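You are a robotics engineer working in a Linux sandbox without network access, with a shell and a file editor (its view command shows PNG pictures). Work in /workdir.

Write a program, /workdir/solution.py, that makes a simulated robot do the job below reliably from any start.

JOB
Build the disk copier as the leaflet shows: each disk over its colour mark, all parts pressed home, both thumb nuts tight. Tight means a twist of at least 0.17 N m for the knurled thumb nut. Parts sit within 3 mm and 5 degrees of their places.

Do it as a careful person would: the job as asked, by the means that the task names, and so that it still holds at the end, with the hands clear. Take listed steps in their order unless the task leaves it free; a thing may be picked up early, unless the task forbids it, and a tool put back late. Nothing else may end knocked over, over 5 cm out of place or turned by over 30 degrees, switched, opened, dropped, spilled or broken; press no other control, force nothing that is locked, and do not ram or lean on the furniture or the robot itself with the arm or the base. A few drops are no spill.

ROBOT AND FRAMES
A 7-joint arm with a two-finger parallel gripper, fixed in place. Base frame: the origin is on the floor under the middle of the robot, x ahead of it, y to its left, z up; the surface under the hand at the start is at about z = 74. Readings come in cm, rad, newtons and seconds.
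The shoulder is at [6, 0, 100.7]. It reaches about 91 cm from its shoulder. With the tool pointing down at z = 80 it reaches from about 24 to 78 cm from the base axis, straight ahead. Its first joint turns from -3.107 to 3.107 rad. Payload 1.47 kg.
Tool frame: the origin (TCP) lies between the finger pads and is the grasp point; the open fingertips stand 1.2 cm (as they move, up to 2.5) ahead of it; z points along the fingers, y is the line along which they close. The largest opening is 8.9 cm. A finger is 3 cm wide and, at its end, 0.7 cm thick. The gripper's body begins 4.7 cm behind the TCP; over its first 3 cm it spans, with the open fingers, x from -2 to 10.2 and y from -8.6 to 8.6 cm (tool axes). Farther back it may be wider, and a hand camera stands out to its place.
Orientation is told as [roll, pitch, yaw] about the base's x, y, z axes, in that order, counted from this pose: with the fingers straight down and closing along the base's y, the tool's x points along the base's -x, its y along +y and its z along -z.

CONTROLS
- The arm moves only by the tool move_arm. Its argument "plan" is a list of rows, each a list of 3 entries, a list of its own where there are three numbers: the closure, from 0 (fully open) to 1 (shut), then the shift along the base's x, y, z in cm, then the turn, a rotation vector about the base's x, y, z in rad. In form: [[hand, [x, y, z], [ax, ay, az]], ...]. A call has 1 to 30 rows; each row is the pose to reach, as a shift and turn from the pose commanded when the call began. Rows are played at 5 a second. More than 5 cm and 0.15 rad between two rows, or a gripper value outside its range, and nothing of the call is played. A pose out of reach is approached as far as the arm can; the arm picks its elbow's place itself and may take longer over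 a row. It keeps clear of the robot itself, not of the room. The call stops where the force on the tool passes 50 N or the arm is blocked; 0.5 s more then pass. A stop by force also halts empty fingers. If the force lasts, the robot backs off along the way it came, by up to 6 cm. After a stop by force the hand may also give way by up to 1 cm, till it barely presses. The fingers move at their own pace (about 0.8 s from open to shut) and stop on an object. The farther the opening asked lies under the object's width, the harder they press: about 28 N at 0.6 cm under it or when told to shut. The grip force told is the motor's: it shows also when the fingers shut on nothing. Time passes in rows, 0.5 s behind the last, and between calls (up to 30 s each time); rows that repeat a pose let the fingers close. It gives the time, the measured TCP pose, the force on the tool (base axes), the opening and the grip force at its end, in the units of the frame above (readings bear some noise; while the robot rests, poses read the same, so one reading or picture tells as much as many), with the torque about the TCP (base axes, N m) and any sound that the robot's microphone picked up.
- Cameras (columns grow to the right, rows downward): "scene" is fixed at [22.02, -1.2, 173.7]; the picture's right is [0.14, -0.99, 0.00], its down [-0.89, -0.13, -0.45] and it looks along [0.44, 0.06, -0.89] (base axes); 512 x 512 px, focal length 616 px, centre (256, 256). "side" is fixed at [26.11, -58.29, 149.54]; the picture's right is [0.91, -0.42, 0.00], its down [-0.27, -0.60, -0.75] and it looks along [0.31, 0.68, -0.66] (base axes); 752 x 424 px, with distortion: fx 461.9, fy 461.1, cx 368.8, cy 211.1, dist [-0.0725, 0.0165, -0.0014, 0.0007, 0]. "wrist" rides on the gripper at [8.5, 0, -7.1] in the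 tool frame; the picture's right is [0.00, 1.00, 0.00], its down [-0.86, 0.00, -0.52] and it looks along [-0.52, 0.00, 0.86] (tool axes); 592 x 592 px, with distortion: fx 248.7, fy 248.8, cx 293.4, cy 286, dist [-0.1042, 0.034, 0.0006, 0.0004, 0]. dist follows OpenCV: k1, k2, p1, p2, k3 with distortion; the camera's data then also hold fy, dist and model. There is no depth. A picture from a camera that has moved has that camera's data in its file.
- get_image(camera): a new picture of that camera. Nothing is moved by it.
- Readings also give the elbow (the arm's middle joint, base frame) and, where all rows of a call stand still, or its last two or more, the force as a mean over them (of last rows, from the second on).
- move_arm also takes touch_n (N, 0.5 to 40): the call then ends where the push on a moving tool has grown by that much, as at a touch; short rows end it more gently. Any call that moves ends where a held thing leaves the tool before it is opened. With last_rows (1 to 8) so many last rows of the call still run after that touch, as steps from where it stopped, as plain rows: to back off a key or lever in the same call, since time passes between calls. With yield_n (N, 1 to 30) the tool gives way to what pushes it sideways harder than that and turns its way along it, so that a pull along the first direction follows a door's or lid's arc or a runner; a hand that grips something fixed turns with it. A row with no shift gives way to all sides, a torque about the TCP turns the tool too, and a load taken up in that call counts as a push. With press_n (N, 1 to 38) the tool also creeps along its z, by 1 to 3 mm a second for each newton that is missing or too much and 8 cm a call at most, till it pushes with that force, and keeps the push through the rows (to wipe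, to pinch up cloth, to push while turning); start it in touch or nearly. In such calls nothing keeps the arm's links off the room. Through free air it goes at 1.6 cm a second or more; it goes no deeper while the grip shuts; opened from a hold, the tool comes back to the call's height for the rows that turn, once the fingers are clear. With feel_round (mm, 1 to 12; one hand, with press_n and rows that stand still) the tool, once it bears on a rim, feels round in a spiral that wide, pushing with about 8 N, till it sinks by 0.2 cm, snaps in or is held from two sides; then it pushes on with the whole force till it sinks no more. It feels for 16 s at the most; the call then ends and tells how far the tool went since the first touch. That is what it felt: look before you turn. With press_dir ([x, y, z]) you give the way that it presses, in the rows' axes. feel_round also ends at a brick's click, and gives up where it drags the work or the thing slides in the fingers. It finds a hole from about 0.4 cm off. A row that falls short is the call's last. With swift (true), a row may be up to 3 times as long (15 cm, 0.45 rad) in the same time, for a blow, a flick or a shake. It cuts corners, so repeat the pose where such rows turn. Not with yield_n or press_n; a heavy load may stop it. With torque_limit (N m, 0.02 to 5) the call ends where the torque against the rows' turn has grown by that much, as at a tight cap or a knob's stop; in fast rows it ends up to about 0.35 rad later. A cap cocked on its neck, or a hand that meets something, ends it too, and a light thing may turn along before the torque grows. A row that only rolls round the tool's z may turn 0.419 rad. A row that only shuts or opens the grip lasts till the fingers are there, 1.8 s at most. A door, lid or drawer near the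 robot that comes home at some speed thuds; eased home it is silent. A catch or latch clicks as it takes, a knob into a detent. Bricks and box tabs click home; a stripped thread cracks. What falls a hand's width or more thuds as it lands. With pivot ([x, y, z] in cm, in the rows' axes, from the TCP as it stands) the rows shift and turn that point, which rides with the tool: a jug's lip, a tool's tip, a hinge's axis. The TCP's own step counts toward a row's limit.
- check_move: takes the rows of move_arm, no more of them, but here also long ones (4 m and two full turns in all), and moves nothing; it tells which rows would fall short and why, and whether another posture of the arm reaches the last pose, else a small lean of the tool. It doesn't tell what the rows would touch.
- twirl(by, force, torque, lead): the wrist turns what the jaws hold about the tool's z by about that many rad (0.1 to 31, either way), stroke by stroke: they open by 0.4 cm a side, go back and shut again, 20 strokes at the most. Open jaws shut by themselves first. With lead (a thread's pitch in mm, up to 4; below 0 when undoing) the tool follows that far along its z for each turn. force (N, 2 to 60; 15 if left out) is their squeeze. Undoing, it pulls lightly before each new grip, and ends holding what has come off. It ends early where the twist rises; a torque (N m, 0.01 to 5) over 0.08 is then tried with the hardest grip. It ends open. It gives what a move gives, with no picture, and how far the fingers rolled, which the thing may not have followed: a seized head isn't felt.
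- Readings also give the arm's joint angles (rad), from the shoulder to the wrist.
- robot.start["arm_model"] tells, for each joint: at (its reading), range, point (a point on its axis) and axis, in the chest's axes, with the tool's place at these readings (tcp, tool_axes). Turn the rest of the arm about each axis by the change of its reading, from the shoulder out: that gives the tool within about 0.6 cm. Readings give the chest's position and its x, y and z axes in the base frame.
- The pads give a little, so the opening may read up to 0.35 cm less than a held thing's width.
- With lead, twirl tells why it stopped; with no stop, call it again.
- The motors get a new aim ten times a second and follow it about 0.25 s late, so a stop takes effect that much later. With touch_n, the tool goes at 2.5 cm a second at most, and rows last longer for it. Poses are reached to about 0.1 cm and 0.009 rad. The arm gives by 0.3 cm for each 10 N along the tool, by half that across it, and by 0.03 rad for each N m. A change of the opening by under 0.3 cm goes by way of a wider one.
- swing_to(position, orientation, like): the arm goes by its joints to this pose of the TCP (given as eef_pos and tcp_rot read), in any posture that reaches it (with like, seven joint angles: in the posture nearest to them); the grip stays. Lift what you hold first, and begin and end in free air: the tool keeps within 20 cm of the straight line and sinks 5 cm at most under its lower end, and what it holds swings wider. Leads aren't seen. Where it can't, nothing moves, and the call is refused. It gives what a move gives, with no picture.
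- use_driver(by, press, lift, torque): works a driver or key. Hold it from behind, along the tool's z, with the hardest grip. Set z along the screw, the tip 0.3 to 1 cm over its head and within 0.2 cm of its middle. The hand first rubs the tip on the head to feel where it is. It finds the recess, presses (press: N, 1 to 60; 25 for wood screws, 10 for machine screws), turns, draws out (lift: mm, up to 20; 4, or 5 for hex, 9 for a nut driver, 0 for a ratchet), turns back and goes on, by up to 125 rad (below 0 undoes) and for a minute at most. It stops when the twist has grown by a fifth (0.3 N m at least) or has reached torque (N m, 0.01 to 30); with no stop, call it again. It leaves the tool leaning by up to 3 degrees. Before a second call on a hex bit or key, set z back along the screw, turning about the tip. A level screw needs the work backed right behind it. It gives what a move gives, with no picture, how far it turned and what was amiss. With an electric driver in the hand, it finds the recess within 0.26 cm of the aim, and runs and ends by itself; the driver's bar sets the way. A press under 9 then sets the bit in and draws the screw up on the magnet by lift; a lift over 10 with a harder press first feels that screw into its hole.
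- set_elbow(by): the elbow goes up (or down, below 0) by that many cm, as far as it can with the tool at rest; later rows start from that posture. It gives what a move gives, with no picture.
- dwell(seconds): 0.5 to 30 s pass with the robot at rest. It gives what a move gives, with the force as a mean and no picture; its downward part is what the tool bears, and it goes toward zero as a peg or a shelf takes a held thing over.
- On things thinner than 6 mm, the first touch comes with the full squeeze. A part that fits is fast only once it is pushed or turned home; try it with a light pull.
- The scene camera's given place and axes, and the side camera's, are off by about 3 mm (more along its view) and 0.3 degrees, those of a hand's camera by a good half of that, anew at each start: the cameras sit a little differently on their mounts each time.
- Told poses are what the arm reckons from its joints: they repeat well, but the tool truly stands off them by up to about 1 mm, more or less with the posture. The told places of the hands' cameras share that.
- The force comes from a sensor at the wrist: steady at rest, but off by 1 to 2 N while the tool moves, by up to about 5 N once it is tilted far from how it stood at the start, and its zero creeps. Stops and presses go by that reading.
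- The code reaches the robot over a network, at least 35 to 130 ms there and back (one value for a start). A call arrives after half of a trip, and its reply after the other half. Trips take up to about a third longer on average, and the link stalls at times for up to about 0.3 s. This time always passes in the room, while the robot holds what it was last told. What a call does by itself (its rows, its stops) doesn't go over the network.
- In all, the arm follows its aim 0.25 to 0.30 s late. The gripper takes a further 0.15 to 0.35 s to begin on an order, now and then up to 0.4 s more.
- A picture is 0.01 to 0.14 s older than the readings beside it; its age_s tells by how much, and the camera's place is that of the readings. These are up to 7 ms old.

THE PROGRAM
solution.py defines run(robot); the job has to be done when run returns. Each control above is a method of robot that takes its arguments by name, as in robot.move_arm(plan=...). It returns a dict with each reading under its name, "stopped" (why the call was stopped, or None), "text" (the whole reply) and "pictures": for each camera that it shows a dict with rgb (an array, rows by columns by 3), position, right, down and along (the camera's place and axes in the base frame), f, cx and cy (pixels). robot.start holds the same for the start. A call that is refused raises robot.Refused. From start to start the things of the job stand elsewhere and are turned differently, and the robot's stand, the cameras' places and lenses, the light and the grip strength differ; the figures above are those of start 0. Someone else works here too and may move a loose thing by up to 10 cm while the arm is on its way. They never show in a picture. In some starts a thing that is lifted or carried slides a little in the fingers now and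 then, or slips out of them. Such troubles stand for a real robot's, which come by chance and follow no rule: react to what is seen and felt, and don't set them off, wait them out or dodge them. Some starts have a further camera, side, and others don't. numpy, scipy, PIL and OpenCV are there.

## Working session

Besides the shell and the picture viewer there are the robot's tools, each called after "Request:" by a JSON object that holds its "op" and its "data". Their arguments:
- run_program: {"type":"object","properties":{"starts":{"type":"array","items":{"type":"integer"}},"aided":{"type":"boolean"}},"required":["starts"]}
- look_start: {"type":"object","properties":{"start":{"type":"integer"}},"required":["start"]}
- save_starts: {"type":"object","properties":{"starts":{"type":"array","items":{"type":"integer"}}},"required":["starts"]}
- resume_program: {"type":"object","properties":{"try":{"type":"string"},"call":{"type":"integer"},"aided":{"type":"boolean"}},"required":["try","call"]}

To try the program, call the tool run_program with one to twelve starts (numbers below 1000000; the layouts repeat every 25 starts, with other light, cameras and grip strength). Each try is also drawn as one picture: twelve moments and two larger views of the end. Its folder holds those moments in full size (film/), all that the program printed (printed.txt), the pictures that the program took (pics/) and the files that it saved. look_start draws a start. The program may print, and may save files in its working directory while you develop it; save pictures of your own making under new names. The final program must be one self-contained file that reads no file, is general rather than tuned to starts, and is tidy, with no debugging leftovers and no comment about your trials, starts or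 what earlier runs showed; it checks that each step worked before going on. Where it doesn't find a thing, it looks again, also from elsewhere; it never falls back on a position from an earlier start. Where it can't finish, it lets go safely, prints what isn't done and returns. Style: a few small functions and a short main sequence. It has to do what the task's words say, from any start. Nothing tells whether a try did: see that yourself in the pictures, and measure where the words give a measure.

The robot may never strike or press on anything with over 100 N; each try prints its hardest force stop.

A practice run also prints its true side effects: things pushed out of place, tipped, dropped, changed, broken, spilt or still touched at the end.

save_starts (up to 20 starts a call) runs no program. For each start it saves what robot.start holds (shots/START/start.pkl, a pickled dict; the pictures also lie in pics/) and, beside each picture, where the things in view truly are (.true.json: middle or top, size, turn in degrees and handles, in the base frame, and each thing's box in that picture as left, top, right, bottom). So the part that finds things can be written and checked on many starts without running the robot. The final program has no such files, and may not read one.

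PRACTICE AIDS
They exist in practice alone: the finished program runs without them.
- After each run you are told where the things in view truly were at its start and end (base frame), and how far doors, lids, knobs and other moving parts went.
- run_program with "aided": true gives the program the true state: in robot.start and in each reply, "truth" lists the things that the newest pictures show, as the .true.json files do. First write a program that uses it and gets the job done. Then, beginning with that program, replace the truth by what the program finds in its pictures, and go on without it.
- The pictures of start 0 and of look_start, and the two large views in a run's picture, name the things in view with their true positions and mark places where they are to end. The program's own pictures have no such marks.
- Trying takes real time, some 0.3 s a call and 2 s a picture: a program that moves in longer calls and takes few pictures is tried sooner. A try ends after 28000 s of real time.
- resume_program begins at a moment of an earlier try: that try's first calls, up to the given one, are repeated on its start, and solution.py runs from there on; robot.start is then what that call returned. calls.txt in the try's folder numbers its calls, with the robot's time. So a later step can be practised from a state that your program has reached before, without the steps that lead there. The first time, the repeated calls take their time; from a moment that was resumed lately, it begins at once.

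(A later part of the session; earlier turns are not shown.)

```bash
cd /workdir && cat src/10_geometry.py src/20_parts.py
```

```text
"""Builds the disk copier: finds the parts, fits them in the leaflet's order, tightens the nuts.

Lengths are in cm, angles in rad. A pose is a 4 x 4 matrix; a part's frame has its origin in the
middle of its underside and the axes of the copier's base when the part is fitted.
"""
import itertools
from collections import namedtuple

import cv2
import numpy as np
from scipy import ndimage, optimize
from scipy.spatial.transform import Rotation

PI = np.pi
X, Y, Z = np.eye(3)
DOWN = np.diag([-1.0, 1.0, -1.0, 1.0])
RANDOM = np.random.default_rng(0)
BOX_EDGES = [(i, i | bit) for i in range(8) for bit in (1, 2, 4) if not i & bit]


class Trouble(Exception):
    """A step did not work."""


# ---------------------------------------------------------------- geometry

def shift(*offset):
    pose = np.eye(4)
    pose[:3, 3] = np.hstack(offset)
    return pose


def turn(vector):
    pose = np.eye(4)
    pose[:3, :3] = Rotation.from_rotvec(vector).as_matrix()
    return pose


def flat(x, y, z, yaw):
    return shift(x, y, z) @ turn(yaw * Z)


def frame(origin, axes):
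    pose = shift(origin)
    u, _, vt = np.linalg.svd(np.transpose(axes))
    pose[:3, :3] = u @ vt
    return pose


def inverse(pose):
    return np.linalg.inv(pose)


def apply(pose, points):
    return np.asarray(points) @ pose[:3, :3].T + pose[:3, 3]


def unit(vectors):
    return vectors / (np.linalg.norm(vectors, axis=-1, keepdims=True) + 1e-12)


def rotation_between(a, b):
    return Rotation.from_matrix(b[..., :3, :3] @ np.swapaxes(a[..., :3, :3], -1, -2)).as_rotvec()


def step_between(a, b):
    """The shift and the turn that lead from one pose to another."""
    return np.r_[(b - a)[:3, 3], rotation_between(a, b)]


def nearly(a, b, distance, angle):
    return (np.linalg.norm((a - b)[..., :3, 3], axis=-1) < distance) & (np.linalg.norm(rotation_between(a, b), axis=-1) < angle)


def heading(vector):
    return np.arctan2(vector[..., 1], vector[..., 0])


def wrap(angle):
    return (angle + PI) % (2 * PI) - PI


class Boxes(namedtuple("Boxes", "poses halves")):
    """A solid made of boxes."""

    def at(self, pose):
        return Boxes(pose @ self.poses, self.halves)

    def corners(self):
        signs = np.array(list(itertools.product((-1, 1), repeat=3)))
        local = signs * self.halves[:, None]
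        return (local @ self.poses[:, :3, :3].swapaxes(1, 2) + self.poses[:, None, :3, 3]).reshape(-1, 3)


def union(solids):
    solids = list(solids)
    return Boxes(np.concatenate([s.poses for s in solids]), np.concatenate([s.halves for s in solids]))


def box(x, y, z):
    """The box that spans three ranges; a single number stands for the range from minus it to it."""
    spans = np.array([(-r, r) if np.isscalar(r) else sorted(r) for r in (x, y, z)], float)
    return Boxes(shift(spans.mean(1))[None], np.diff(spans).T / 2)


def cylinder(radius, z, x=0.0, y=0.0):
    slat = box(radius * np.cos(PI / 8), radius * np.sin(PI / 8), z)
    return union(slat.at(flat(x, y, 0, k * PI / 4)) for k in range(4))


def span(solid):
    heights = solid.corners()[:, 2]
    return heights.min(), heights.max()


def distances(points, solid):
    """How far each point is from each of a solid's boxes."""
    axes = solid.poses[:, :3, :3]
    local = (points @ np.hstack(axes)).reshape(*points.shape[:-1], len(axes), 3) - np.einsum("oi,oij->oj", solid.poses[:, :3, 3], axes)
    return np.linalg.norm(np.maximum(abs(local) - solid.halves, 0), axis=-1)


def gap(poses, halves, others, reach=1.5):
    """For each of n placings of a solid, given as (n, m, 4, 4) poses, its distance from others."""
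    n, m, o = np.nonzero(distances(poses[..., :3, 3], others) < np.linalg.norm(halves, axis=1)[:, None] + reach)
    a, b = poses[n, m, :3, :3].swapaxes(1, 2), others.poses[o, :3, :3].swapaxes(1, 2)
    axes = np.concatenate([a, b, unit(np.cross(a[:, :, None], b[:, None]).reshape(-1, 9, 3) + 1e-6 * a[:, :1])], axis=1)
    apart = (abs(axes @ (poses[n, m] - others.poses[o])[:, :3, 3:]) - abs(axes @ a.swapaxes(1, 2)) @ halves[m, :, None]
             - abs(axes @ b.swapaxes(1, 2)) @ others.halves[o, :, None])
    result = np.full(len(poses), reach)
    np.minimum.at(result, n, apart[..., 0].max(axis=1, initial=-99))
    return result


def ray_hits(origins, steps, solids, shrink=0.0):
    """The share of each step at which it enters the first of the solids; inf where it meets none."""
    axes = solids.poses[:, :3, :3]
    start = np.einsum("...oi,oij->...oj", np.asarray(origins)[..., None, :] - solids.poses[:, :3, 3], axes)
    step = np.einsum("...i,oij->...oj", steps, axes) + 1e-12
    halves = np.maximum(solids.halves - shrink, 0)
    near, far = (-np.sign(step) * halves - start) / step, (np.sign(step) * halves - start) / step
    enter, leave = near.max(-1), far.min(-1)
    return np.where((enter < leave) & (enter > 0), enter, np.inf).min(-1)


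def outline(solid):
    """The edges of a solid's boxes, as pairs of points."""
    edges = solid.corners().reshape(-1, 8, 3)[:, BOX_EDGES].reshape(-1, 2, 3)
    edges = np.unique(edges.round(4), axis=0)
    return edges[np.linalg.norm(edges[:, 1] - edges[:, 0], axis=1) > 1e-3]


def ring(radius, x, y, z, count=12):
    angles = np.linspace(0, 2 * PI, count + 1)
    radius = radius / np.cos(PI / count)
    points = np.c_[x + radius * np.cos(angles), y + radius * np.sin(angles), np.full(count + 1, z)]
    return np.stack([points[:-1], points[1:]], axis=1)


# ---------------------------------------------------------------- the kit

# solid: what it fills; edges: what shows of it; grips: solids with the axis to pinch them along;
# alike: the turns that leave it the same; marks: eight points on its top that lack its colour, and eight that have it.
Shape = namedtuple("Shape", "solid edges colour grips alike marks", defaults=((), (np.eye(4),), np.zeros((0, 3))))
HALF_TURNS = [turn(k * PI * Z) for k in range(2)]
QUARTER_TURNS = [turn(k * PI / 2 * Z) for k in range(4)]
ATTITUDES = [turn(k * PI / 2 * axis) for k, axis in ((0, X), (1, X), (-1, X), (1, Y), (-1, Y), (2, X))]
DISK_COLOURS = ("red", "orange", "yellow", "green", "blue", "white")
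NUTS = ("left nut", "right nut")
LOOSE = ("fan", "power module", "heat sink", *NUTS)
LEAFLETS = ("first leaflet", "second leaflet", "third leaflet")
DISK_X = -5.02 + 1.7 * np.arange(6)
POST_X, POST_TOP, STUD_TOP = 12.0, 14.7, 15.9
TABLE, BOARD, SLAB, RESTS = 74.0, 2.48, 1.8, 1.2
WIDEST = 8.9
PITCH = 0.08

# Where each part ends on the base, in the leaflet's order; mouth is the height at which it enters.
Seat = namedtuple("Seat", "x y z yaw mouth snaps", defaults=(False,))
SEATS = {
    "power module": Seat(9.8, -2.8, 2.7, 0, 3.1, True), "heat sink": Seat(9.8, 2.8, 2.7, 0, 3.1, True),
    "outer memory": Seat(7.5, 0, 2.7, 0, 3.2, True), "inner memory": Seat(5.6, 0, 2.7, 0, 3.2, True),
    "fan": Seat(-7.43, 0, 2.5, 0, 3.7),
    "boot stick": Seat(-11.35, -3.41, 2.7, 0, 3.3, True), "dust filter": Seat(-9.82, 0, 2.5, 0, 3.85),
    "back wall": Seat(-0.77, 3.72, 1.1, 0, 2.5), "front wall": Seat(-0.77, -3.72, 1.1, PI, 2.5),
    **{f"{colour} disk": Seat(x, 0, 3.12, 0, 9.9, True) for colour, x in zip(DISK_COLOURS, DISK_X)},
    "top bar": Seat(0, 0, POST_TOP, 0, STUD_TOP),
    "left nut": Seat(-POST_X, 0, POST_TOP + 0.6, 0, STUD_TOP),
    "right nut": Seat(POST_X, 0, POST_TOP + 0.6, 0, STUD_TOP),
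}


def edges_of(*solids):
    return np.concatenate([outline(solid) for solid in solids])


def patch(x, y, z, half_x, half_y):
    return box((x - half_x, x + half_x), (y - half_y, y + half_y), (z, z))


def face_ring(radius, x, z):
    return ring(radius, 0, z, x, 16)[..., [2, 0, 1]]


def base_shape():
    rims = [(9.8, 2.8, 3.09, 1.48, 1.49), (9.8, -2.8, 3.07, 1.4, 1.79), (7.5, 0, 3.16, 0.37, 3.69),
            (5.6, 0, 3.16, 0.37, 3.69), (-7.52, 0, 3.65, 0.97, 3.31), (-9.9, 0, 3.83, 0.485, 3.41),
            (-11.47, -3.44, 3.29, 0.46, 0.9)]
    marks = [patch(x, -4.68, BOARD, 0.5, 0.37) for x in DISK_X]
    tongues = [patch(x, -0.7, 3.045, 0.11, 1.51) for x in DISK_X]
    slots = [patch(-0.78, y, BOARD, 5.25, 0.22) for y in (-3.77, 3.77)]
    body = box(12.91, 4.95, (0, BOARD - 0.03))
    sockets = [box((x - a, x + a), (y - b, y + b), (0, z)) for x, y, z, a, b in rims]
    posts = [cylinder(r, (0, z), x) for x in (-POST_X, POST_X) for r, z in ((0.63, POST_TOP), (0.27, STUD_TOP))]
    rings = [ring(r, x, 0, z) for x in (-POST_X, POST_X) for r, z in ((0.6, POST_TOP), (0.15, STUD_TOP))]
    edges = edges_of(body, *marks, *tongues, *slots, *(patch(*rim) for rim in rims))
    return Shape(union([body, *sockets, *posts]), np.concatenate([edges, *rings]), "dark")


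def block_shape(x, y, z, colour, alike, prints=()):
    body = box(x / 2, y / 2, z)
    grips = [(body, axis) for axis in range(3) if 2 * body.halves[0, axis] < WIDEST - 1]
    return Shape(body, np.concatenate([outline(body), *prints]), colour, grips, alike)


def tabbed_shape(thick, wide, high, tab, top, colour, alike, prints):
    """A plate with a tab on its upper edge."""
    body, lug = box(thick / 2, wide / 2, (0, high)), box(thick / 2, tab, (high, top))
    path = [(-wide / 2, 0), (-wide / 2, high), (tab[0], high), (tab[0], top), (tab[1], top), (tab[1], high),
            (wide / 2, high), (wide / 2, 0)]
    a, b = (np.c_[np.full(8, side * thick / 2), path] for side in (-1, 1))
    edges = [np.stack(pair, axis=1) for pair in ((a, b), (a, np.roll(a, 1, 0)), (b, np.roll(b, 1, 0)))]
    both = union([body, lug])
    return Shape(both, np.concatenate(edges + prints), colour, [(body, 1), (lug, 1), (both, 0)], alike)


def disk_shape(colour):
    panels = [box((x, x), 3.09, (0.3, 9.3)) for x in (-0.47, 0.47)] + [box((0.47, 0.47), 2.6, (2.55, 8.46))]
    return tabbed_shape(0.94, 7.0, 10.0, (-2.86, -0.56), 11.47, colour, [np.eye(4)], [edges_of(*panels)])


def power_shape():
    caps = [ring(0.39, 0, y, 1.8, 8) for y in (-0.7, 0.7)]
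    marks = np.concatenate([ring(r, 0, y, 1.8, 4)[:, 0] for r in (0.1, 0.47) for y in (-0.7, 0.7)])
    return block_shape(2.2, 3.0, (0, 1.8), "black", HALF_TURNS, caps)._replace(marks=marks)


def sink_shape():
    rows = (-0.78, -0.26, 0.26, 0.78)
    slits = union(box((1.2, 1.2), (y - 0.08, y + 0.08), (0.4, 2.0)) for y in rows)
    sides = [outline(slits.at(quarter)) for quarter in QUARTER_TURNS]
    tops = [outline(patch(0, y, 2.0, 1.2, 0.08).at(quarter)) for y in rows for quarter in QUARTER_TURNS[:2]]
    return block_shape(2.4, 2.4, (0, 2.0), "gold", QUARTER_TURNS, sides + tops)


def memory_shape():
    card = box(0.06, 3.4, (0, 3.0))
    chips = [box(0.14, (y - 0.66, y + 0.66), (0.9, 2.78)) for y in (-2.47, -0.83, 0.83, 2.47)]
    contacts = [box(0.07, y, (0, 0.5)) for y in ((-3.25, 0.85), (1.05, 3.25))]
    body = box(0.15, 3.4, (0, 3.0))
    return Shape(union([card, *chips]), edges_of(card, *chips, *contacts), "black", [(body, 1), (body, 0)])


def stick_shape():
    shape = block_shape(0.78, 1.64, (1.14, 4.46), "purple", [np.eye(4)])
    return shape._replace(solid=union([shape.solid, box(0.22, 0.6, (0, 1.14))]))


def wall_shape():
    plate = box(5.2, 0.2, (0, 8.8))
    ribs = [box((max(x - 0.3, -5.2), min(x + 0.3, 5.2)), (-0.6, -0.2), (1.6, 8.25)) for x in np.arange(-3, 4) * 1.7]
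    return Shape(union([plate, *ribs]), edges_of(plate, *ribs), "grey", [(box(5.2, (-0.6, 0.2), (0, 8.8)), 1)])


def nut_shape():
    rings = [ring(r, 0, 0, z, count) for z in (0, 1.2) for r, count in ((1.2, 16), (0.26, 6))]
    return Shape(cylinder(1.2, (0, 1.2)), np.concatenate(rings), "gold", [(box(0.4, 1.2, (0, 1.2)), 1)],
                 [turn(k * PI / 6 * Z) for k in range(6)], np.concatenate([ring(r, 0, 0, 1.2, 8)[:, 0] for r in (0.08, 0.7)]))


def slab_shape(*prints):
    body = box(7.34, 13.45, (0, SLAB))
    return Shape(body, edges_of(body, *prints), "beige")


def leaflet_shape():
    sheet = box(21, (0, 0.3), (0, 29.7)).at(turn(-0.51 * X))
    return Shape(sheet, outline(sheet), "paper")


SHAPES = {
    **dict.fromkeys(LEAFLETS, leaflet_shape()),
    "battery": Shape(box(11.4, 3.1, (0, 3.1)), None, "dark"),
    "cell holder": Shape(union([box(1.85, 4.25, (0, 1.4)), box(1.0, 3.4, (1.4, 2.5))]), None, "pink"),
    "bar rests": Shape(union(box((x - 0.6, x + 0.6), 3, (-RESTS, 0)) for x in (-7.75, 7.75)), None, "beige"),
    "base": base_shape(),
    "rack": slab_shape(),
    "tray": slab_shape(patch(-4.5, 7.0, SLAB, 0.79, 3.07)),
    "power module": power_shape(),
    "heat sink": sink_shape(),
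    "outer memory": memory_shape(), "inner memory": memory_shape(),
    "fan": block_shape(1.5, 6.0, (0, 6.0), "black", HALF_TURNS,
                       [face_ring(r, side * x, 3.0) for r, x in ((2.77, 0.75), (1.05, 0.75)) for side in (-1, 1)]),
    "boot stick": stick_shape(),
    "dust filter": tabbed_shape(0.46, 6.16, 6.18, (-1.06, 1.06), 7.78, "white", HALF_TURNS,
                                [face_ring(2.67, x, 3.0) for x in (-0.23, 0.23)]),
    "back wall": wall_shape(), "front wall": wall_shape(),
    **{f"{colour} disk": disk_shape(colour) for colour in DISK_COLOURS},
    "top bar": block_shape(26.2, 4.78, (0, 0.6), "dark", HALF_TURNS,
                           [ring(0.33, x, 0, 0.6, 8) for x in (-POST_X, POST_X)]),
    "left nut": nut_shape(), "right nut": nut_shape(),
}

MARKS = np.array([[(x + k, -4.68, BOARD) for k in (-0.2, 0, 0.2)] for x in DISK_X])      # the base's colour marks
RACK_FRONT = box(7.34, (-13.45, 5.5), (0, SLAB))      # what the disks leave in sight of the rack

# The slots of the rack and the tray, in their frames.
FAN_SLOT = flat(-4.5, 7.0, 0.4, 0)
DISK_SLOTS = [flat(x, 9.0, 0.4, 0) for x in 2.4 * (np.arange(6) - 2.5)]
SLOTS = {
    "back wall": ("rack", flat(0, 0.5, 0.4, 0)), "front wall": ("rack", flat(0, -5.0, 0.4, 0)),
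    "dust filter": ("rack", flat(0, -11.0, 0.4, PI / 2)), "boot stick": ("tray", flat(-5.0, -9.5, 1.0, 0)),
    "inner memory": ("tray", flat(0.5, 7.0, 0.8, 0)), "outer memory": ("tray", flat(4.5, 7.0, 0.8, 0)),
}


LENS = frame([8.5, 0, -7.05], [Y, [-0.856, 0, -0.517], [-0.517, 0, 0.856]])      # the camera in the tool frame


def fingertip(opening):
    """How far the fingertips stand ahead of the TCP."""
    return np.sqrt(5.14 ** 2 - (opening / 2 - 1) ** 2) - 2.59


def hand_solid(inner, outer=None):
    """The gripper and its camera in the tool frame, for all openings from inner to outer."""
    outer = inner if outer is None else outer
    tip, a, b = max(fingertip(inner), fingertip(outer)), inner / 2, outer / 2
    finger = union([box(1.5, (a, b + 0.7), (tip - 4.7, tip)), box(0.85, (a, b + 1.3), (tip - 4.7, tip - 0.95)),
                    box(1.4, (a, b + 1.7), (-5, tip - 3.9)), box(1.4, (a, b + 3.3), (-6, tip - 5.0)),
                    box(1.4, (a, 5.1 + 0.41 * outer), (-9, tip - 6.0))])
    body = [box((-2.1, 3.0), 5.2, (-7.7, -4.7)), box((-2.6, 3.2), 5.2, (-10, -7.7)), box((-3.1, 3.5), 5.0, (-12.5, -10)),
            box(3.75, 4.7, (-29, -12.5)), box((-5.7, -3), 1.55, (-11.4, -8.15)),
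            box((7.0, 10.8), 1.5, (-10.4, -6.4)), box((3, 8), 0.6, (-12.8, -9))]
    return union([finger, finger.at(turn(PI * Z)), *body])
```

```bash
cd /workdir && cat src/30_vision.py src/35_find.py
```

```text
# ---------------------------------------------------------------- pictures

GAMMA = 2.2
LIGHT = (np.arange(256, dtype=np.float32) / 255) ** GAMMA      # the light that each pixel value stands for


class View:
    """A picture with its camera; hand is the solid that hides part of it."""

    def __init__(self, picture, hand=None):
        u, _, vt = np.linalg.svd(np.array([picture[k] for k in ("right", "down", "along")]).T)
        self.told = shift(picture["position"])
        self.told[:3, :3] = u @ vt
        self.pose, self.hand = self.told, hand
        self.focal = np.array([picture["f"], picture.get("fy", picture["f"])])
        self.centre = np.array([picture["cx"], picture["cy"]]) - 0.5
        self.dist = picture.get("dist", np.zeros(5))
        self.rgb = np.ascontiguousarray(picture["rgb"], np.uint8)
        self.eye = self.pose[:3, 3]

    def correct(self, mount):
        self.pose = self.told @ mount
        self.eye = self.pose[:3, 3]
        return self

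    def project(self, points):
        local = (points - self.eye) @ self.pose[:3, :3]
        depth = np.maximum(local[..., 2], 1e-3)
        x, y = local[..., 0] / depth, local[..., 1] / depth
        k1, k2, p1, p2, k3 = self.dist
        r = x * x + y * y
        bend = 1 + r * (k1 + r * (k2 + r * k3))
        bent = [x * bend + 2 * p1 * x * y + p2 * (r + 2 * x * x), y * bend + p1 * (r + 2 * y * y) + 2 * p2 * x * y]
        return np.clip(np.stack(bent, -1) * self.focal + self.centre, -1e4, 1e4)

    def frames(self, points, border=3):
        pixels = self.project(points)
        return ((pixels > border) & (pixels < np.array(self.rgb.shape[1::-1]) - 1 - border)).all(-1)

    def shows(self, points, solids):
        solids = solids if self.hand is None else union([solids, self.hand])
        seen = self.frames(points)
        seen[seen] = ray_hits(self.eye, points[seen] - self.eye, solids, 0.01) > 0.999
        return seen


def sample(image, pixels):
    grid = pixels.reshape(len(pixels), -1, 2).astype(np.float32)
    values = cv2.remap(image, grid, None, cv2.INTER_LINEAR, borderMode=cv2.BORDER_REPLICATE)
    return values.reshape(pixels.shape[:-1] + image.shape[2:])


def edge_points(edges, spacing):
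    """Points along the edges, and the edges' directions there."""
    along = edges[:, 1] - edges[:, 0]
    counts = np.maximum(2, np.round(np.linalg.norm(along, axis=1) / spacing)).astype(int)
    which = np.repeat(np.arange(len(edges)), counts)
    share = np.concatenate([(np.arange(c) + 0.5) / c for c in counts])
    return edges[which, 0] + along[which] * share[:, None], unit(along[which])


STEP = 0.5      # px between the samples of an edge profile


def edge_profiles(view, points, tangents, width):
    """How strong an edge the picture has beside each point, from 0 to 1, and the way across it."""
    pixels = view.project(points)
    along = unit(view.project(points + 0.01 * tangents) - pixels)
    across = along[:, ::-1] * (1, -1)
    offsets = np.arange(-width - 1, width + 2) * STEP
    line = pixels[:, None] + offsets[:, None] * across[:, None]
    light = sample(cv2.LUT(view.rgb, LIGHT), np.stack([line + k * along[:, None] for k in (-1, 0, 1)], 1)).mean(1)
    level = ndimage.maximum_filter1d(light.mean(-1), 13, axis=1)[:, 1:-1] + 1e-4
    steps = np.linalg.norm(light[:, 2:] - light[:, :-2], axis=-1)
    return steps / (1.1 * level + 0.35 * level ** (1 - 1 / GAMMA)), across


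Match = namedtuple("Match", "pose share count")      # share: of its edge points, how many were found


def twist(centre, amounts):
    """The motion by a shift and a turn about a centre."""
    return shift(centre + amounts[:3]) @ turn(amounts[3:]) @ shift(-centre)


def loose(xy, yaw, z=0.02, lean=0.001):
    """How far off a standing thing's pose may be: one row for each way that it can move."""
    return np.diag([xy, xy, z, lean, lean, yaw])


def observe(views, points, tangents, solids, motions, scale):
    """Edge profiles at the points that show, and the px by which each of the motions carries them."""
    shown = [(view, view.shows(points, solids)) for view in views]
    shown = [(view, seen) for view, seen in shown if seen.any()]
    if not shown:
        return np.zeros((0, 25)), np.zeros((0, len(motions)))
    slides = [np.stack([view.project(points[seen] + 1e-3 * m[seen]) - view.project(points[seen]) for m in motions], 1)
              * 1e3 for view, seen in shown]
    spread = scale * np.percentile(np.linalg.norm(np.concatenate(slides), axis=(1, 2)), 80)
    width = int(np.clip(2 * spread / STEP, 12, 120))
    found = [edge_profiles(view, points[seen], tangents[seen], width) for view, seen in shown]
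    return (np.concatenate([strength for strength, _ in found]),
            np.concatenate([np.einsum("nki,ni->nk", s, across) for s, (_, across) in zip(slides, found)]))


def best_amounts(profiles, slopes, prior, scale):
    """A narrowing random search for the amounts of motion that bring most points on to edges."""
    random = np.random.default_rng(0)
    telling = np.linalg.norm(slopes, axis=1)
    keep = random.permutation(np.flatnonzero(telling >= 0.15 * np.percentile(telling, 95)))[:900]
    support, slopes = profiles[keep] / (profiles[keep] + 0.15), slopes[keep] / STEP
    rows, middle = np.arange(len(support))[:, None], support.shape[1] // 2
    tries = np.zeros((1, len(prior)))
    for count, size in ((1500, 1.0), (500, 0.35), (300, 0.12), (200, 0.05)):
        blur = np.clip(0.2 * size * scale * np.median(np.linalg.norm(slopes, axis=1)), 0.6, 4)
        sharp = ndimage.gaussian_filter1d(support, blur, axis=1) - ndimage.gaussian_filter1d(support, 7, axis=1)
        sharp[:, [0, -1]] = 0
        fresh = tries[np.arange(count) % len(tries)] + size * scale * random.normal(size=(count, len(prior)))
        tries = np.concatenate([tries, fresh])
        places = np.clip(np.rint(slopes @ tries.T).astype(int) + middle, 0, 2 * middle)
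        scores = sharp[rows, places].mean(0) * np.exp(-0.02 * ((tries + prior) ** 2).sum(1))
        tries = tries[np.argsort(-scores)[:12]]
    return tries[0]


def nearest_edges(profiles):
    """For each profile, how many px off its nearest clear edge lies, and how clear it is."""
    offsets = (np.arange(profiles.shape[1]) - profiles.shape[1] // 2) * STEP
    peaks = np.where(profiles >= ndimage.maximum_filter1d(profiles, 3, axis=1), profiles / (profiles + 0.15), 0)
    at = np.clip((peaks * np.exp(-offsets ** 2 / 4.5)).argmax(1), 1, len(offsets) - 2)
    rows = np.arange(len(profiles))
    a, b, c = (profiles[rows, at + k] for k in (-1, 0, 1))
    fine = np.clip((a - c) / (2 * (a - 2 * b + c) - 1e-9), -1, 1)
    return offsets[at] + fine * STEP, np.clip((b - 0.03) / 0.07, 0, 1)


def polish(offsets, weights, slopes, prior):
    """Robust least squares for the amounts of motion that close the offsets."""
    amounts = np.zeros(len(prior))
    for _ in range(8):
        w = weights / (1 + ((offsets - slopes @ amounts) / 0.6) ** 2)
        amounts = np.linalg.solve(slopes.T @ (w[:, None] * slopes) + 4 * np.eye(len(prior)),
                                  slopes.T @ (w * offsets) - 4 * prior)
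    return amounts


def fit(shape, pose, views, others, doubt, centre=None, searches=(1.0, 0.3)):
    """Moves a shape, within the doubt about its pose, till its edges lie on those of the views."""
    length = np.linalg.norm(shape.edges[:, 1] - shape.edges[:, 0], axis=1).sum()
    points, tangents = edge_points(shape.edges, np.clip(length / 500, 0.2, 0.6))
    centre = apply(pose, middle_of(shape)) if centre is None else centre
    total, now = np.zeros(len(doubt)), pose
    for scale in (*searches, 0, 0):
        world = apply(now, points)
        motions = [way[:3] + np.cross(way[3:], world - centre) for way in doubt]
        profiles, slopes = observe(views, world, tangents @ now[:3, :3].T, union([others, shape.solid.at(now)]),
                                   motions, scale)
        if len(profiles) < 12:
            return Match(pose, 0.0, 0)
        if scale:
            total += best_amounts(profiles, slopes, total, scale)
        else:
            offsets, weights = nearest_edges(profiles)
            amounts = polish(offsets, weights, slopes, total)
            total += amounts
        now = twist(centre, total @ doubt) @ pose
    return Match(now, float((weights * np.exp(-(offsets - slopes @ amounts) ** 2 / 1.0)).mean()), len(weights))


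def middle_of(shape):
    corners = shape.solid.corners()
    return (corners.min(0) + corners.max(0)) / 2


# ---------------------------------------------------------------- finding things

# Redness and yellowness, their spread, and the range of the logarithm of lightness, with its softness.
COLOURS = {
    "beige": (0.04, 0.15, 0.04, -1.1, 0.5, 0.1), "paper": (0.012, 0.045, 0.02, -0.25, 0.6, 0.08),
    "dark": (-0.05, -0.04, 0.14, -9, -0.6, 0.08), "black": (-0.02, -0.03, 0.1, -9, -0.85, 0.17),
    "gold": (0.2, 0.72, 0.24, -1.3, 0.6, 0.1), "purple": (0.27, -0.33, 0.16, -1.4, 0.4, 0.1),
    "pink": (0.24, 0.06, 0.08, -0.9, 0.4, 0.1), "grey": (-0.02, -0.02, 0.05, -0.8, -0.1, 0.08),
    "red": (0.95, 0.48, 0.25, -1.6, 0.3, 0.1), "orange": (0.62, 0.72, 0.2, -1.4, 0.4, 0.1),
    "yellow": (0.13, 0.9, 0.22, -1.2, 0.6, 0.1), "green": (-0.6, 0.25, 0.22, -1.6, 0.3, 0.1),
    "blue": (-0.3, -0.6, 0.25, -1.8, 0.3, 0.1), "white": (0.0, 0.02, 0.05, -0.3, 0.9, 0.1),
}


def white_of(views):
    """The colour of the gripper's grey body, at the lightness of the room's lighter surfaces."""
    body = np.mean([np.median(view.rgb[-60:, 200:400], axis=(0, 1)) for view in views], axis=0)
    return body / body.mean() * np.percentile([view.rgb[:450:4, ::4].mean(-1) for view in views], 75)


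def likeness(rgb, colour):
    """How much white-balanced pixels look of a colour, from 0 to 1."""
    redness, yellowness, spread, darkest, lightest, soft = COLOURS[colour]
    r, g, b = np.moveaxis(rgb, -1, 0)
    level = (r + g + b) / 3 + 0.045
    off = ((r - g) / level - redness) ** 2 + (((r + g) / 2 - b) / level - yellowness) ** 2
    light = np.log(level - 0.035)
    return np.exp(-(off / spread ** 2) ** 2 / 8) / (1 + np.exp((darkest - light) / soft) + np.exp((light - lightest) / soft))


def colour_layers(view, colour, white, covers):
    """For each pixel, its likeness to the colour and a weight: both are 0 where the hand or the covers are."""
    free = np.pad(np.ones(np.subtract(view.rgb.shape[:2], 2), np.float32), 1)
    solid = union([view.hand, *covers])
    ends = solid.corners().reshape(-1, 8, 3)[:, BOX_EDGES]
    points = np.linspace(ends[:, :, 0], ends[:, :, 1], 9, axis=1).reshape(len(ends), -1, 3)
    for pixels, ahead in zip(view.project(points), (points - view.eye) @ view.pose[:3, 2] > 1):
        if ahead.any():
            cv2.fillConvexPoly(free, cv2.convexHull(pixels[ahead].astype(np.int32)), 0)
    return np.dstack([free * likeness(cv2.GaussianBlur(np.float32(view.rgb), None, 0.8) / np.float32(white), colour), free]).astype(np.float32)


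def colour_at(points, sights):
    """How much points look of a colour, on average over the sights: views with their colour layers."""
    sums = sum(sample(layers, view.project(points)) for view, layers in sights)
    return sums[..., 0] / (sums[..., 1] + 0.7)


def probes(shape):
    """A shape's largest boxes, a width of border that suits it, and points just within them and at that width outside."""
    volumes = shape.solid.halves.prod(1)
    largest, random = np.argsort(-volumes)[:4], np.random.default_rng(0)
    body = Boxes(shape.solid.poses[largest], shape.solid.halves[largest])
    which = np.repeat(random.choice(len(largest), 24, p=volumes[largest] / volumes[largest].sum()), 4)
    surface = (random.uniform(-1, 1, (24, 1, 3)) * [(1, 1, 1), (1, -1, -1), (-1, 1, -1), (-1, -1, 1)]).reshape(-1, 3)
    surface /= abs(surface).max(1, keepdims=True)
    border = np.clip(0.1 * body.halves.max() + 0.3, 0.45, 1.2)
    inner, outer = (np.einsum("kij,kj->ki", body.poses[which, :3, :3], surface * np.maximum(body.halves[which] + grow, 0))
                    + body.poses[which, :3, 3] for grow in (-0.35 * border, border))
    return body, border, inner[:48], outer


def contrast(shape, poses, sights):
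    """For each pose, how much more of its colour shows within a shape's outline than round it, and how well its marks show."""
    body, border, inner, outer = probes(shape)
    points = np.r_[inner, outer, shape.marks] @ poses[:, :3, :3].swapaxes(1, 2) + poses[:, None, :3, 3]
    within, around, on_marks, by_marks = np.zeros((4, len(poses), 2))
    for view, layers in sights:
        eyes = np.einsum("nij,ni->nj", poses[:, :3, :3], view.eye - poses[:, :3, 3])[:, None]
        inside, outside, marks = np.split(sample(layers, view.project(points)), np.cumsum([len(inner), len(outer)]), axis=1)
        marks = marks * (unit(eyes - shape.marks)[..., 2:] > 0.25)
        within += inside.sum(1)
        around += (outside * (ray_hits(eyes, outer - eyes, body, -0.35 * border) == np.inf)[..., None]).sum(1)
        on_marks += marks[:, :8].sum(1)
        by_marks += marks[:, 8:].sum(1)
    marked = (by_marks[:, 0] - on_marks[:, 0] - 0.15 * by_marks[:, 1]) / (by_marks[:, 1] + 8)
    return within[:, 0] / (within[:, 1] + 25) - (around[:, 0] + 3) / (around[:, 1] + 10) + np.minimum(marked, 0.45)


def moved(poses, centres, amounts):
    """Poses after shifts and turns about centres."""
    turns = Rotation.from_rotvec(amounts[:, 3:]).as_matrix()
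    result = poses.copy()
    result[:, :3] = turns @ poses[:, :3]
    result[:, :3, 3] += centres + amounts[:, :3] - np.einsum("nij,nj->ni", turns, centres)
    return result


def climb(shape, poses, sights, doubt, others):
    """Lets the best of many poses climb, by steps within the doubt, to where the shape stands out most."""
    middle = np.r_[middle_of(shape), 1]
    core = Boxes(shape.solid.poses[:1], np.maximum(shape.solid.halves[:1] - 0.4, 0))

    def merit(poses):
        sunk = np.minimum(gap(poses[:, None] @ core.poses, core.halves, others, 0.0), 0)
        return contrast(shape, poses, sights) + 0.5 * sunk

    merits = merit(poses)
    for count, size in zip(len(poses) / 25 * 0.8 ** np.arange(12), 0.82 ** np.arange(12)):
        keep = np.argsort(-merits)[:int(count) + 2]
        parents = np.repeat(poses[keep], 8, axis=0)
        young = moved(parents, (parents @ middle)[:, :3], size * RANDOM.normal(size=(len(parents), len(doubt))) @ doubt)
        family = np.concatenate([poses[keep, None], young.reshape(-1, 8, 4, 4)], axis=1)
        merits = np.c_[merits[keep], merit(young).reshape(-1, 8)]
        poses, merits = family[np.arange(len(keep)), merits.argmax(1)], merits.max(1)
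    return poses[merits.argmax()], merits.max()


def search(shape, sights, points, others, rest=None, yaws=(-PI, PI), count=1500):
    """Where near the points a shape stands out most, and how much: in any attitude, or shifted and turned from a rest."""
    chances = colour_at(points, sights).ravel().astype(float) ** 3 + 1e-9
    spots = RANDOM.choice(points.reshape(-1, 3), count, p=chances / chances.sum())
    poses, step = np.tile(np.eye(4) if rest is None else rest, (count, 1, 1)), 0.25 + 0.15 * shape.solid.halves.max()
    if rest is None:
        poses[::2, :3, :3] = Rotation.random(count // 2, RANDOM).as_matrix()
    middles = (poses @ shape.solid.poses[0])[:, :3, 3]
    poses = moved(poses, middles, np.c_[(spots - middles) * (1, 1, rest is None), np.outer(RANDOM.uniform(*yaws, count), Z)])
    return climb(shape, poses, sights, loose(step, 0.25, step, 0.2) if rest is None else loose(step, 0.15, 0, 0), others)


def lattice(centre, reach, heights, step):
    """Points on a grid round the origin of a frame, at some heights; reach: one number, or one for x and one for y."""
    xs, ys = (np.arange(-r, r + step / 2, step) for r in np.broadcast_to(reach, 2))
    return apply(centre, np.stack(np.meshgrid(xs, ys, heights), -1).reshape(len(ys), -1, 3))


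def top_of(shape):
    """The middle of a shape's top."""
    corners = shape.solid.corners()
    return corners[corners[:, 2] > corners[:, 2].max() - 0.01].mean(0)


def resting(shape, spot, attitude):
    """The pose of a shape that lies on a spot in some attitude."""
    pose = attitude @ shift(-middle_of(shape))
    return shift(spot - span(shape.solid.at(pose))[0] * Z) @ pose


def locate(shape, spot, sights, others, floors):
    """How well a shape near a spot suits colours and edges, and its pose: flat on one of the floors, or leaning."""
    middle, views, leaning, roughs = middle_of(shape), [view for view, _ in sights], loose(0.2, 0.13, 0.2, 0.13), []
    for reach in shape.solid.halves.max() * np.array([1, 1, 0.5, 0.3, 0.3, 0.1, 0.1]):
        roughs.append(search(shape, sights, lattice(shift(spot), reach, np.linspace(-0.3, 0.3, 3) * reach, reach / 4), others))
        roughs.sort(key=lambda rough: -rough[1])
        spot = apply(roughs[0][0], middle)
    rests = [resting(shape, spot * (1, 1, 0) + floor * Z, attitude) for floor in floors for attitude in ATTITUDES]
    starts = [(*search(shape, sights, spot[None, None], others, rest, count=150), loose(0.15, 0.08), 0.08)
              for rest in rests if abs(apply(rest, middle)[2] - spot[2]) < 1.2]
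    poses = [pose for pose, _ in roughs[:3]]
    for vector in Rotation.create_group("O").as_rotvec():
        pose = poses[0] @ twist(middle, np.r_[0, 0, 0, vector])
        if not any(nearly(pose, other @ alike, 99, 0.1) for other in poses for alike in shape.alike):
            poses.append(pose)
    starts += [(pose, merit, leaning, 0) for pose, merit in zip(poses, contrast(shape, np.array(poses), sights))]
    found, best = [], max(merit for _, merit, _, _ in starts)
    for pose, merit, doubt, bonus in starts:
        if merit > best - 0.25:
            match = fit(shape, pose, views, others, doubt)
            found.append((contrast(shape, match.pose[None], sights)[0] + match.share + bonus + 0.05 * pose[2, 2], match.pose))
    return max(found, key=lambda entry: entry[0])
```

```bash
cd /workdir && cat src/40_arm.py src/50_plan.py
```

```text
# ---------------------------------------------------------------- the arm

class Linkage:
    """The arm's kinematics, for many postures at once."""

    def __init__(self, start):
        model, chest = start["arm_model"], frame(start["chest position"], start["chest axes"])
        self.zero, self.limits = np.array(model["at"]), np.array(model["range"])
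        self.points, self.axes = apply(chest, model["point"]), unit(np.array(model["axis"]) @ chest[:3, :3].T)
        self.tool = chest @ frame(model["tcp"], model["tool_axes"])
        pitch = self.axes[5]
        fore, wrist = (frame(self.points[5], [np.cross(pitch, along), pitch, along]) for along in self.axes[[4, 6]])
        self.links = union([box(5, 8, (-18, 5)).at(fore), box(8, 12, (-40, -14)).at(fore),
                            box((-12.2, 4.5), 5, (-6, 8)).at(wrist)])
        self.carriers = [4, 4, 5]

    def motions(self, joints):
        """How each link has moved since the start."""
        turns = Rotation.from_rotvec(((joints - self.zero)[..., None] * self.axes).reshape(-1, 3))
        steps = np.tile(np.eye(4), (len(joints), 7, 1, 1))
        steps[..., :3, :3] = turns.as_matrix().reshape(-1, 7, 3, 3)
        steps[..., :3, 3] = self.points - np.einsum("njab,jb->nja", steps[..., :3, :3], self.points)
        for j in range(1, 7):
            steps[:, j] = steps[:, j - 1] @ steps[:, j]
        return steps

    def tools(self, joints):
        return self.motions(joints)[:, -1] @ self.tool

    def link_poses(self, joints):
        return self.motions(joints)[:, self.carriers] @ self.links.poses

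    def solve(self, poses):
        """Postures with the elbow up for the tool's poses, and their margin to the limits (below 0: none)."""
        joints = np.tile([0, 0.5, 0, 1.4, 0, 1.2, 0.0], (len(poses), 1))
        joints[:, 0] = heading(poses[:, :3, 3] - 25 * poses[:, :3, 2] - self.points[0])
        joints[:, 6] = joints[:, 0] - heading(poses[:, :3, 0])
        for _ in range(10):
            motions = self.motions(joints)
            tools = motions[:, -1] @ self.tool
            axes = np.einsum("njab,jb->nja", motions[..., :3, :3], self.axes)
            points = np.einsum("njab,jb->nja", motions[..., :3, :3], self.points) + motions[..., :3, 3]
            slopes = np.concatenate([np.cross(axes, tools[:, None, :3, 3] - points) / 30, axes], axis=2)
            slopes[:, 2] = 0
            error = np.c_[(poses - tools)[:, :3, 3] / 30, rotation_between(tools, poses)]
            step = slopes @ np.linalg.solve(slopes.swapaxes(1, 2) @ slopes + 1e-3 * np.eye(6), error[..., None])
            joints += np.clip(step[..., 0], -0.5, 0.5)
            joints[:, 3] = np.maximum(joints[:, 3], 0.55)
        joints[:, 6] = wrap(joints[:, 6])
        margins = np.c_[joints - self.limits[:, 0], self.limits[:, 1] - joints,
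                        joints[:, 3] - 0.62, joints[:, 5] - 0.15, 1.9 - abs(joints[:, 4])]
        return joints, np.where(np.linalg.norm(error, axis=1) < 0.003, margins.min(1), -1)


def line(start, end, step=4.5):
    """The poses on the straight way from one pose to another."""
    way = step_between(start, end)
    count = int(max(np.linalg.norm(way[:3]) / step, np.linalg.norm(way[3:]) / 0.14)) + 1
    return np.array([twist(start[:3, 3], way * k / count) @ start for k in range(1, count + 1)])


def must(stopped):
    if stopped:
        raise Trouble(f"the arm was stopped: {stopped}")


class Arm:
    """The robot's controls, in terms of tool poses; aim is the pose last commanded."""

    def __init__(self, robot):
        self.robot, self.linkage = robot, Linkage(robot.start)
        self.closure, self.mount, self.snaps = 0.0, np.eye(4), 0
        self.read(robot.start)
        self.aim, self.sure = self.pose, False

    def call(self, control, **arguments):
        try:
            return getattr(self.robot, control)(**arguments)
        except self.robot.Refused as refusal:
            raise Trouble(f"the robot refused: {refusal}") from refusal

    def read(self, reply):
        self.reply, self.joints, self.opening = reply, np.array(reply["joint angles"]), reply["opening"]
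        self.pose = shift(reply["eef_pos"]) @ turn(Rotation.from_euler("xyz", reply["tcp_rot"]).as_rotvec()) @ DOWN
        self.snaps += "heard: snap" in reply["text"]
        return reply["stopped"]

    def follow(self, poses, **options):
        """Goes through the poses and comes to rest; tells why it stopped, if it did."""
        poses = [*poses, poses[-1], poses[-1]]
        for first in range(0, len(poses), 30):
            rows = poses[first:first + 30]
            plan = [[self.closure, *step_between(self.aim, row).reshape(2, 3).tolist()] for row in rows]
            stopped = self.read(self.call("move_arm", plan=plan, **options))
            if stopped:
                way = unit(step_between(self.aim, rows[-1]))
                reached = twist(self.aim[:3, 3], way * (way @ step_between(self.aim, self.pose))) @ self.aim
                self.aim, self.sure = self.pose if "the measured one" in stopped else reached, False
                if "left the tool" in stopped:
                    raise Trouble("it slipped out of the fingers")
                return stopped
            self.aim = rows[-1]
        return None

    def move(self, pose, step=4.5, **options):
        return self.follow(line(self.aim, pose, step), **options)

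    def rise(self, height, step=4.5, **options):
        return self.move(shift(0, 0, height) @ self.aim, step, **options)

    def twirl(self, angle, **options):
        stopped = self.read(self.call("twirl", by=angle, **options))
        self.aim, self.sure, self.closure = self.pose, False, 1 - self.opening / WIDEST
        return stopped

    def open(self, width):
        self.closure = float(np.clip(1 - width / WIDEST, 0, 1))
        self.follow([self.aim])

    def settle(self):
        """In free air: takes up the exact aim and the planned posture, by steps so small that the tool stays put."""
        planned = self.linkage.solve(self.aim[None])[0][0]
        angles = Rotation.from_matrix((self.aim @ DOWN)[:3, :3]).as_euler("xyz")
        for _ in range(4):
            off = abs(planned - self.joints).max()
            if self.sure and off < 0.15:
                return
            like = self.joints + (planned - self.joints) * 0.3 / max(off, 0.3)
            try:
                reply = self.robot.swing_to(position=self.aim[:3, 3].tolist(), orientation=angles.tolist(), like=like.tolist())
            except self.robot.Refused:
                return
            if self.read(reply):
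                self.aim, self.sure = self.pose, False
                must(reply["stopped"])
            self.sure = True

    def look(self):
        """A picture of the hand's camera."""
        hand = hand_solid(self.opening)
        picture = self.call("get_image", camera="wrist")["pictures"]["wrist"]
        return View(picture, Boxes(hand.poses[:-2], hand.halves[:-2]).at(self.pose)).correct(self.mount)


# ---------------------------------------------------------------- planning

REACH_IN, LET_GO = 0.8, 0.5      # how much wider than a part the fingers open to take it and to leave it


class Bench:
    """What is known of the things on the table; holders tells what each part stands in, slots where it came from."""

    def __init__(self):
        self.poses, self.holders, self.slots, self.seats = {}, {}, {}, dict(SEATS)

    def solids(self, *without):
        things = [SHAPES[name].solid.at(pose) for name, pose in self.poses.items() if name not in without]
        return union([box(150, 150, (TABLE - 5, TABLE)), *things])

    def middle(self):
        """The frame on the table halfway from the rack to the tray."""
        rack, tray = self.poses["rack"], self.poses["tray"]
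        return flat(*(rack + tray)[:2, 3] / 2, TABLE, heading((tray - rack)[:3, 3]))

    def seat(self, name):
        return self.poses["base"] @ flat(*self.seats[name][:4])

    def home(self, name):
        holder, slot = self.slots[name]
        return self.poses[holder] @ slot, holder

    def fitted(self, name):
        return self.holders.get(name) == "base"

    def astray(self, name):
        """Whether a part lies about, with no slot or out of it."""
        return name in LOOSE or self.holders[name] is None

    def put(self, name, pose, holder=None):
        self.poses[name], self.holders[name] = pose, holder

    def forget(self, *names):
        for name in names:
            self.poses.pop(name, None)
            self.holders.pop(name, None)

    def neighbours(self, name, reach):
        """The loose parts within reach of a part, nearest first."""
        solid = SHAPES[name].solid.at(self.poses[name])
        gaps = {other: distances(SHAPES[other].solid.at(self.poses[other]).corners(), solid).min()
                for other in LOOSE if other != name and not self.fitted(other)}
        return sorted((other for other in gaps if gaps[other] < reach), key=gaps.get)

    def correct(self, name, pose):
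        """Moves a thing together with all that stands in it."""
        change = pose @ inverse(self.poses[name])
        for other in self.poses:
            if name in (other, self.holders.get(other)):
                self.poses[other] = change @ self.poses[other]


def pinches(solid, axis, weight):
    """Ways to pinch a solid along an axis: its width, the tool's poses, and how poor a hold each one is."""
    low, high = solid.corners().min(0), solid.corners().max(0)
    half, closing = (high - low) / 2, np.eye(3)[axis]
    pad = np.array([(u, 0, -v) for u in np.arange(-1.35, 1.5, 0.3) for v in np.arange(0.1, 4.0, 0.2)])
    tips = []
    for angle in np.arange(48) * PI / 24:
        along = turn(angle * closing)[:3, :3] @ (X if axis == 2 else Z)
        side = np.cross(closing, along)
        deep, wide = abs(along) @ half, abs(side) @ half
        depths = [d for d in (0.6, 0.8, 1.0, 1.25, 1.5, 1.8, 2.2, 2.6, 3.1, 3.7, 4.4, 5.2) if d < 2 * deep + 0.3]
        offsets = [s * k for s in (0.25, 0.5, 0.8, 1.1, 1.5, 2, 2.6, 3.4) if s < wide + 0.9 for k in (-1, 1)]
        pose = frame((low + high) / 2 - deep * along, [side, closing, along])
        tips += [pose @ shift(offset, 0, depth) for offset in [0] + offsets for depth in depths]
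    tips = np.array(tips)
    touching = (distances(pad @ tips[:, :3, :3].swapaxes(1, 2) + tips[:, None, :3, 3], solid) == 0).any(-1)
    tips, touching = tips[touching.sum(1) > 3], touching[touching.sum(1) > 3]
    shares = touching / touching.sum(1, keepdims=True)
    middles = shares @ pad
    spread = np.sqrt(shares @ (pad ** 2).sum(1) - (middles ** 2).sum(1))
    lever = np.linalg.norm((np.einsum("nij,nj->ni", tips[:, :3, :3], middles) + tips[:, :3, 3] - weight)[:, :2], axis=1)
    depth = (touching * -pad[:, 2]).max(1) + (touching * (pad[:, 2] + 9)).max(1) - 8.8
    edge_on = half[axis] < 0.5
    hold = (0.8 + 0.7 * lever) / spread + 2 / depth + 0.4 * middles[:, 0] ** 2 + 1.5 * edge_on
    tools = tips @ shift(0, 0, -fingertip(2 * half[axis]))
    return 2 * half[axis], np.concatenate([tools @ flip for flip in HALF_TURNS]), np.tile(hold, 2)


def lean_cost(tools):
    lean = np.arccos(np.clip(-tools[..., 2, 2], -1, 1))
    level = np.arcsin(np.clip(abs(tools[..., 2, 1]), 0, 1))
    return np.where((lean < 1.2) & (level < 0.9), lean + 2 * lean ** 2 + 3 * level, np.inf)


def tightness(linkage, tools, hand, rise, obstacles):
    """How cramped the arm is at each of the tool's poses and above them; inf where it cannot be there."""
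    joints, margin = linkage.solve(tools)
    margin = np.minimum(margin, linkage.solve(shift(0, 0, rise) @ tools)[1])
    costs, able = np.full(len(tools), np.inf), margin > 0.04
    room = np.minimum(gap(tools[able, None] @ hand.poses, hand.halves, obstacles),
                      gap(linkage.link_poses(joints[able]), linkage.links.halves, obstacles) - 0.5)
    eyes, tips = (tools[able] @ LENS)[:, :3, 3], (tools[able] @ shift(3 * Z))[:, :3, 3]
    hidden = ray_hits(eyes + 2 * Z, tips - eyes, obstacles, -0.4) < 0.8
    cramp = 5 * np.maximum(0.3 - margin[able], 0) + 8 * np.maximum(0.55 - room, 0) ** 2 + hidden
    costs[able] = np.where(room > 0.08, cramp, np.inf)
    for height in (4, 8, 12):
        able = np.flatnonzero(costs < np.inf)
        costs[able[gap(shift(0, 0, height) @ tools[able, None] @ hand.poses, hand.halves, obstacles, 0.1) < 0.08]] = np.inf
    return costs


def grasps_of(name):
    shape = SHAPES[name]
    grasps = [pinches(solid, axis, middle_of(shape)) for solid, axis in shape.grips]
    if name in NUTS:
        return [(width, np.concatenate([k @ tools for k in shape.alike]), np.tile(hold, len(shape.alike)))
                for width, tools, hold in grasps]
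    return grasps


def turning_grasps():
    """The grasps in which a nut lies on the tool's axis."""
    tools = np.array([flat(0, 0, 0.2 + fingertip(2.4), k * PI / 12) @ DOWN for k in range(24)])
    return [(2.4, tools, np.zeros(24))]


Plan = namedtuple("Plan", "cost tool width goal")      # tool: its pose in the part's frame; goal: a number


def plan_carry(linkage, bench, name, grasps, goals, drawbacks, rise):
    """The best grasp with which a part can be taken from where it is to one of the goals."""
    shape, now, obstacles = SHAPES[name], bench.poses[name], bench.solids(name)
    best = Plan(np.inf, None, 0, None)
    for width, tools, hold in grasps:
        taking, leaving = hand_solid(width, width + REACH_IN), hand_solid(width, width + LET_GO)
        snug = hand_solid(width + 0.1)
        hold = hold + lean_cost(now @ tools)
        tools, hold = tools[hold < best.cost], hold[hold < best.cost]
        pairs = hold[:, None] + lean_cost(goals @ tools[:, None]) + drawbacks
        order, pick = np.argsort(pairs, axis=None), np.full(len(tools), np.nan)
        for first in range(0, len(order), 150):
            batch = order[first:first + 150]
            if pairs.flat[batch[0]] >= best.cost:
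                break
            grasp, goal = np.divmod(batch, len(goals))
            new = np.unique(grasp[np.isnan(pick[grasp])])
            if len(new):
                fits = gap(tools[new, None] @ snug.poses, snug.halves, shape.solid) > 0
                pick[new] = np.where(fits, tightness(linkage, now @ tools[new], taking, 4, obstacles), np.inf)
            costs = pairs.flat[batch] + pick[grasp]
            hopeful = costs < best.cost
            if hopeful.any():
                costs[hopeful] += tightness(linkage, goals[goal[hopeful]] @ tools[grasp[hopeful]], leaving, rise, obstacles)
                k = costs.argmin()
                if costs[k] < best.cost:
                    best = Plan(costs[k], tools[grasp[k]], width, goal[k])
    return best


def free_spots(bench, name, shoulder):
    """A few points with much room round them, on the tray and on the table between it and the rack."""
    spots = np.r_[apply(bench.middle(), list(itertools.product(range(-16, 17, 2), range(-16, 5, 2), [0]))),
                  apply(bench.poses["tray"], list(itertools.product((-3, 0, 3), range(-9, 1, 3), [SLAB])))]
    things = bench.solids(name)
    higher = things.corners()[:, 2].reshape(-1, 8).max(1) > spots[:, 2:] + 0.2
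    room = np.where(higher, distances(spots + 0.5 * Z, things), np.inf).min(1)
    merit = np.minimum(room, 10) - 0.1 * abs(np.linalg.norm((spots - shoulder)[:, :2], axis=1) - 52)
    chosen = []
    for k in np.argsort(-merit):
        if not chosen or merit[k] > 2.5 and np.linalg.norm(spots[k] - chosen, axis=1).min() > 7:
            chosen.append(spots[k])
    return chosen[:6]


def steady(shape, attitude):
    """Whether a shape stays as it is laid down in an attitude."""
    corners = apply(attitude, shape.solid.corners() - middle_of(shape))
    feet = corners[corners[:, 2] < corners[:, 2].min() + 0.1, :2]
    return min(feet.max(0).min(), -feet.min(0).max()) > 0.45


def resting_places(bench, name, shoulder):
    """Groups of poses in which a part may be left, with their holder: its slot, upright, on its side, upside down."""
    shape = SHAPES[name]
    if name in bench.slots:
        pose, holder = bench.home(name)
        yield pose @ np.array(shape.alike), holder
    spots, spins = free_spots(bench, name, shoulder), shape.alike[:3 if name in NUTS else 1]
    for attitudes in (ATTITUDES[:1], ATTITUDES[1:5], ATTITUDES[5:]):
        ways = [turn(k * PI / 4 * Z) @ attitude @ spin
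                for attitude in attitudes if steady(shape, attitude) for spin in spins for k in range(8)]
        if ways:
            yield np.array([resting(shape, spot, way) for spot in spots for way in ways]), None


def righting_costs(linkage, bench, name, poses):
    """How cramped the arm would be on taking a part from each of the poses so as to stand it up; inf where it has no room."""
    shape, obstacles = SHAPES[name], bench.solids(name)
    costs = np.where(gap(shift(0.3 * Z) @ poses[:, None] @ shape.solid.poses, shape.solid.halves, obstacles) > 0.1, 0, np.inf)
    if poses[0, 2, 2] > 0.9:
        return costs
    tools = [flat(*apply(pose, top_of(shape))[:2], apply(pose, middle_of(shape))[2], heading(pose[:3, 2] + 0.01 * pose[:3, 0]))
             @ turn(0.9 * Y) @ shift(4.3 * Z) @ DOWN @ flip for pose in poses for flip in HALF_TURNS]
    return costs + tightness(linkage, np.array(tools), hand_solid(3, 4), 4, obstacles).reshape(-1, 2).min(1)


def raised(linkage, pose, level):
    """The pose lifted to a level, and drawn in as far as it takes to reach it there."""
    inward = unit((linkage.points[0] - pose[:3, 3]) * (1, 1, 0))
    poses = np.array([shift(k * inward + max(level - pose[2, 3], 0) * Z) @ pose for k in range(0, 30, 2)])
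    return poses[np.argmax(linkage.solve(poses)[1] > 0.02)]


def plan_way(linkage, start, end, carried, obstacles):
    """Poses that lead the tool, with the solid that it carries, clear of the obstacles to the end."""
    best, lowest = None, min(start[2, 3], end[2, 3])
    for level in lowest + np.arange(0, 45, 4):
        a, b = raised(linkage, start, level), raised(linkage, end, level)
        ends, margins = linkage.solve(np.array([a, b]))
        if margins.min() < -0.9:
            continue
        for count in range(1, 150):
            joints = np.linspace(*ends, count + 1)
            swing = linkage.tools(joints)
            if (np.linalg.norm(np.diff(swing[:, :3, 3], axis=0), axis=1).max() < 4.5
                    and np.linalg.norm(rotation_between(swing[:-1], swing[1:]), axis=1).max() < 0.14):
                break
        up, down = line(start, a), line(b, end)
        sides = np.concatenate([up, down])
        room = min(gap(swing[:, None] @ carried.poses, carried.halves, obstacles, 3).min(),
                   gap(linkage.link_poses(joints), linkage.links.halves, obstacles, 3).min(),
                   3 + 20 * gap(sides[:, None] @ carried.poses, carried.halves, obstacles).min())
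        if best is None or room > best[0]:
            best = room, np.concatenate([up, swing[1:-1], [b], down])
        if room > 2.9:
            break
    if best is None or best[0] < 0.5:
        raise Trouble("there is no clear way for the arm")
    return best[1]
```

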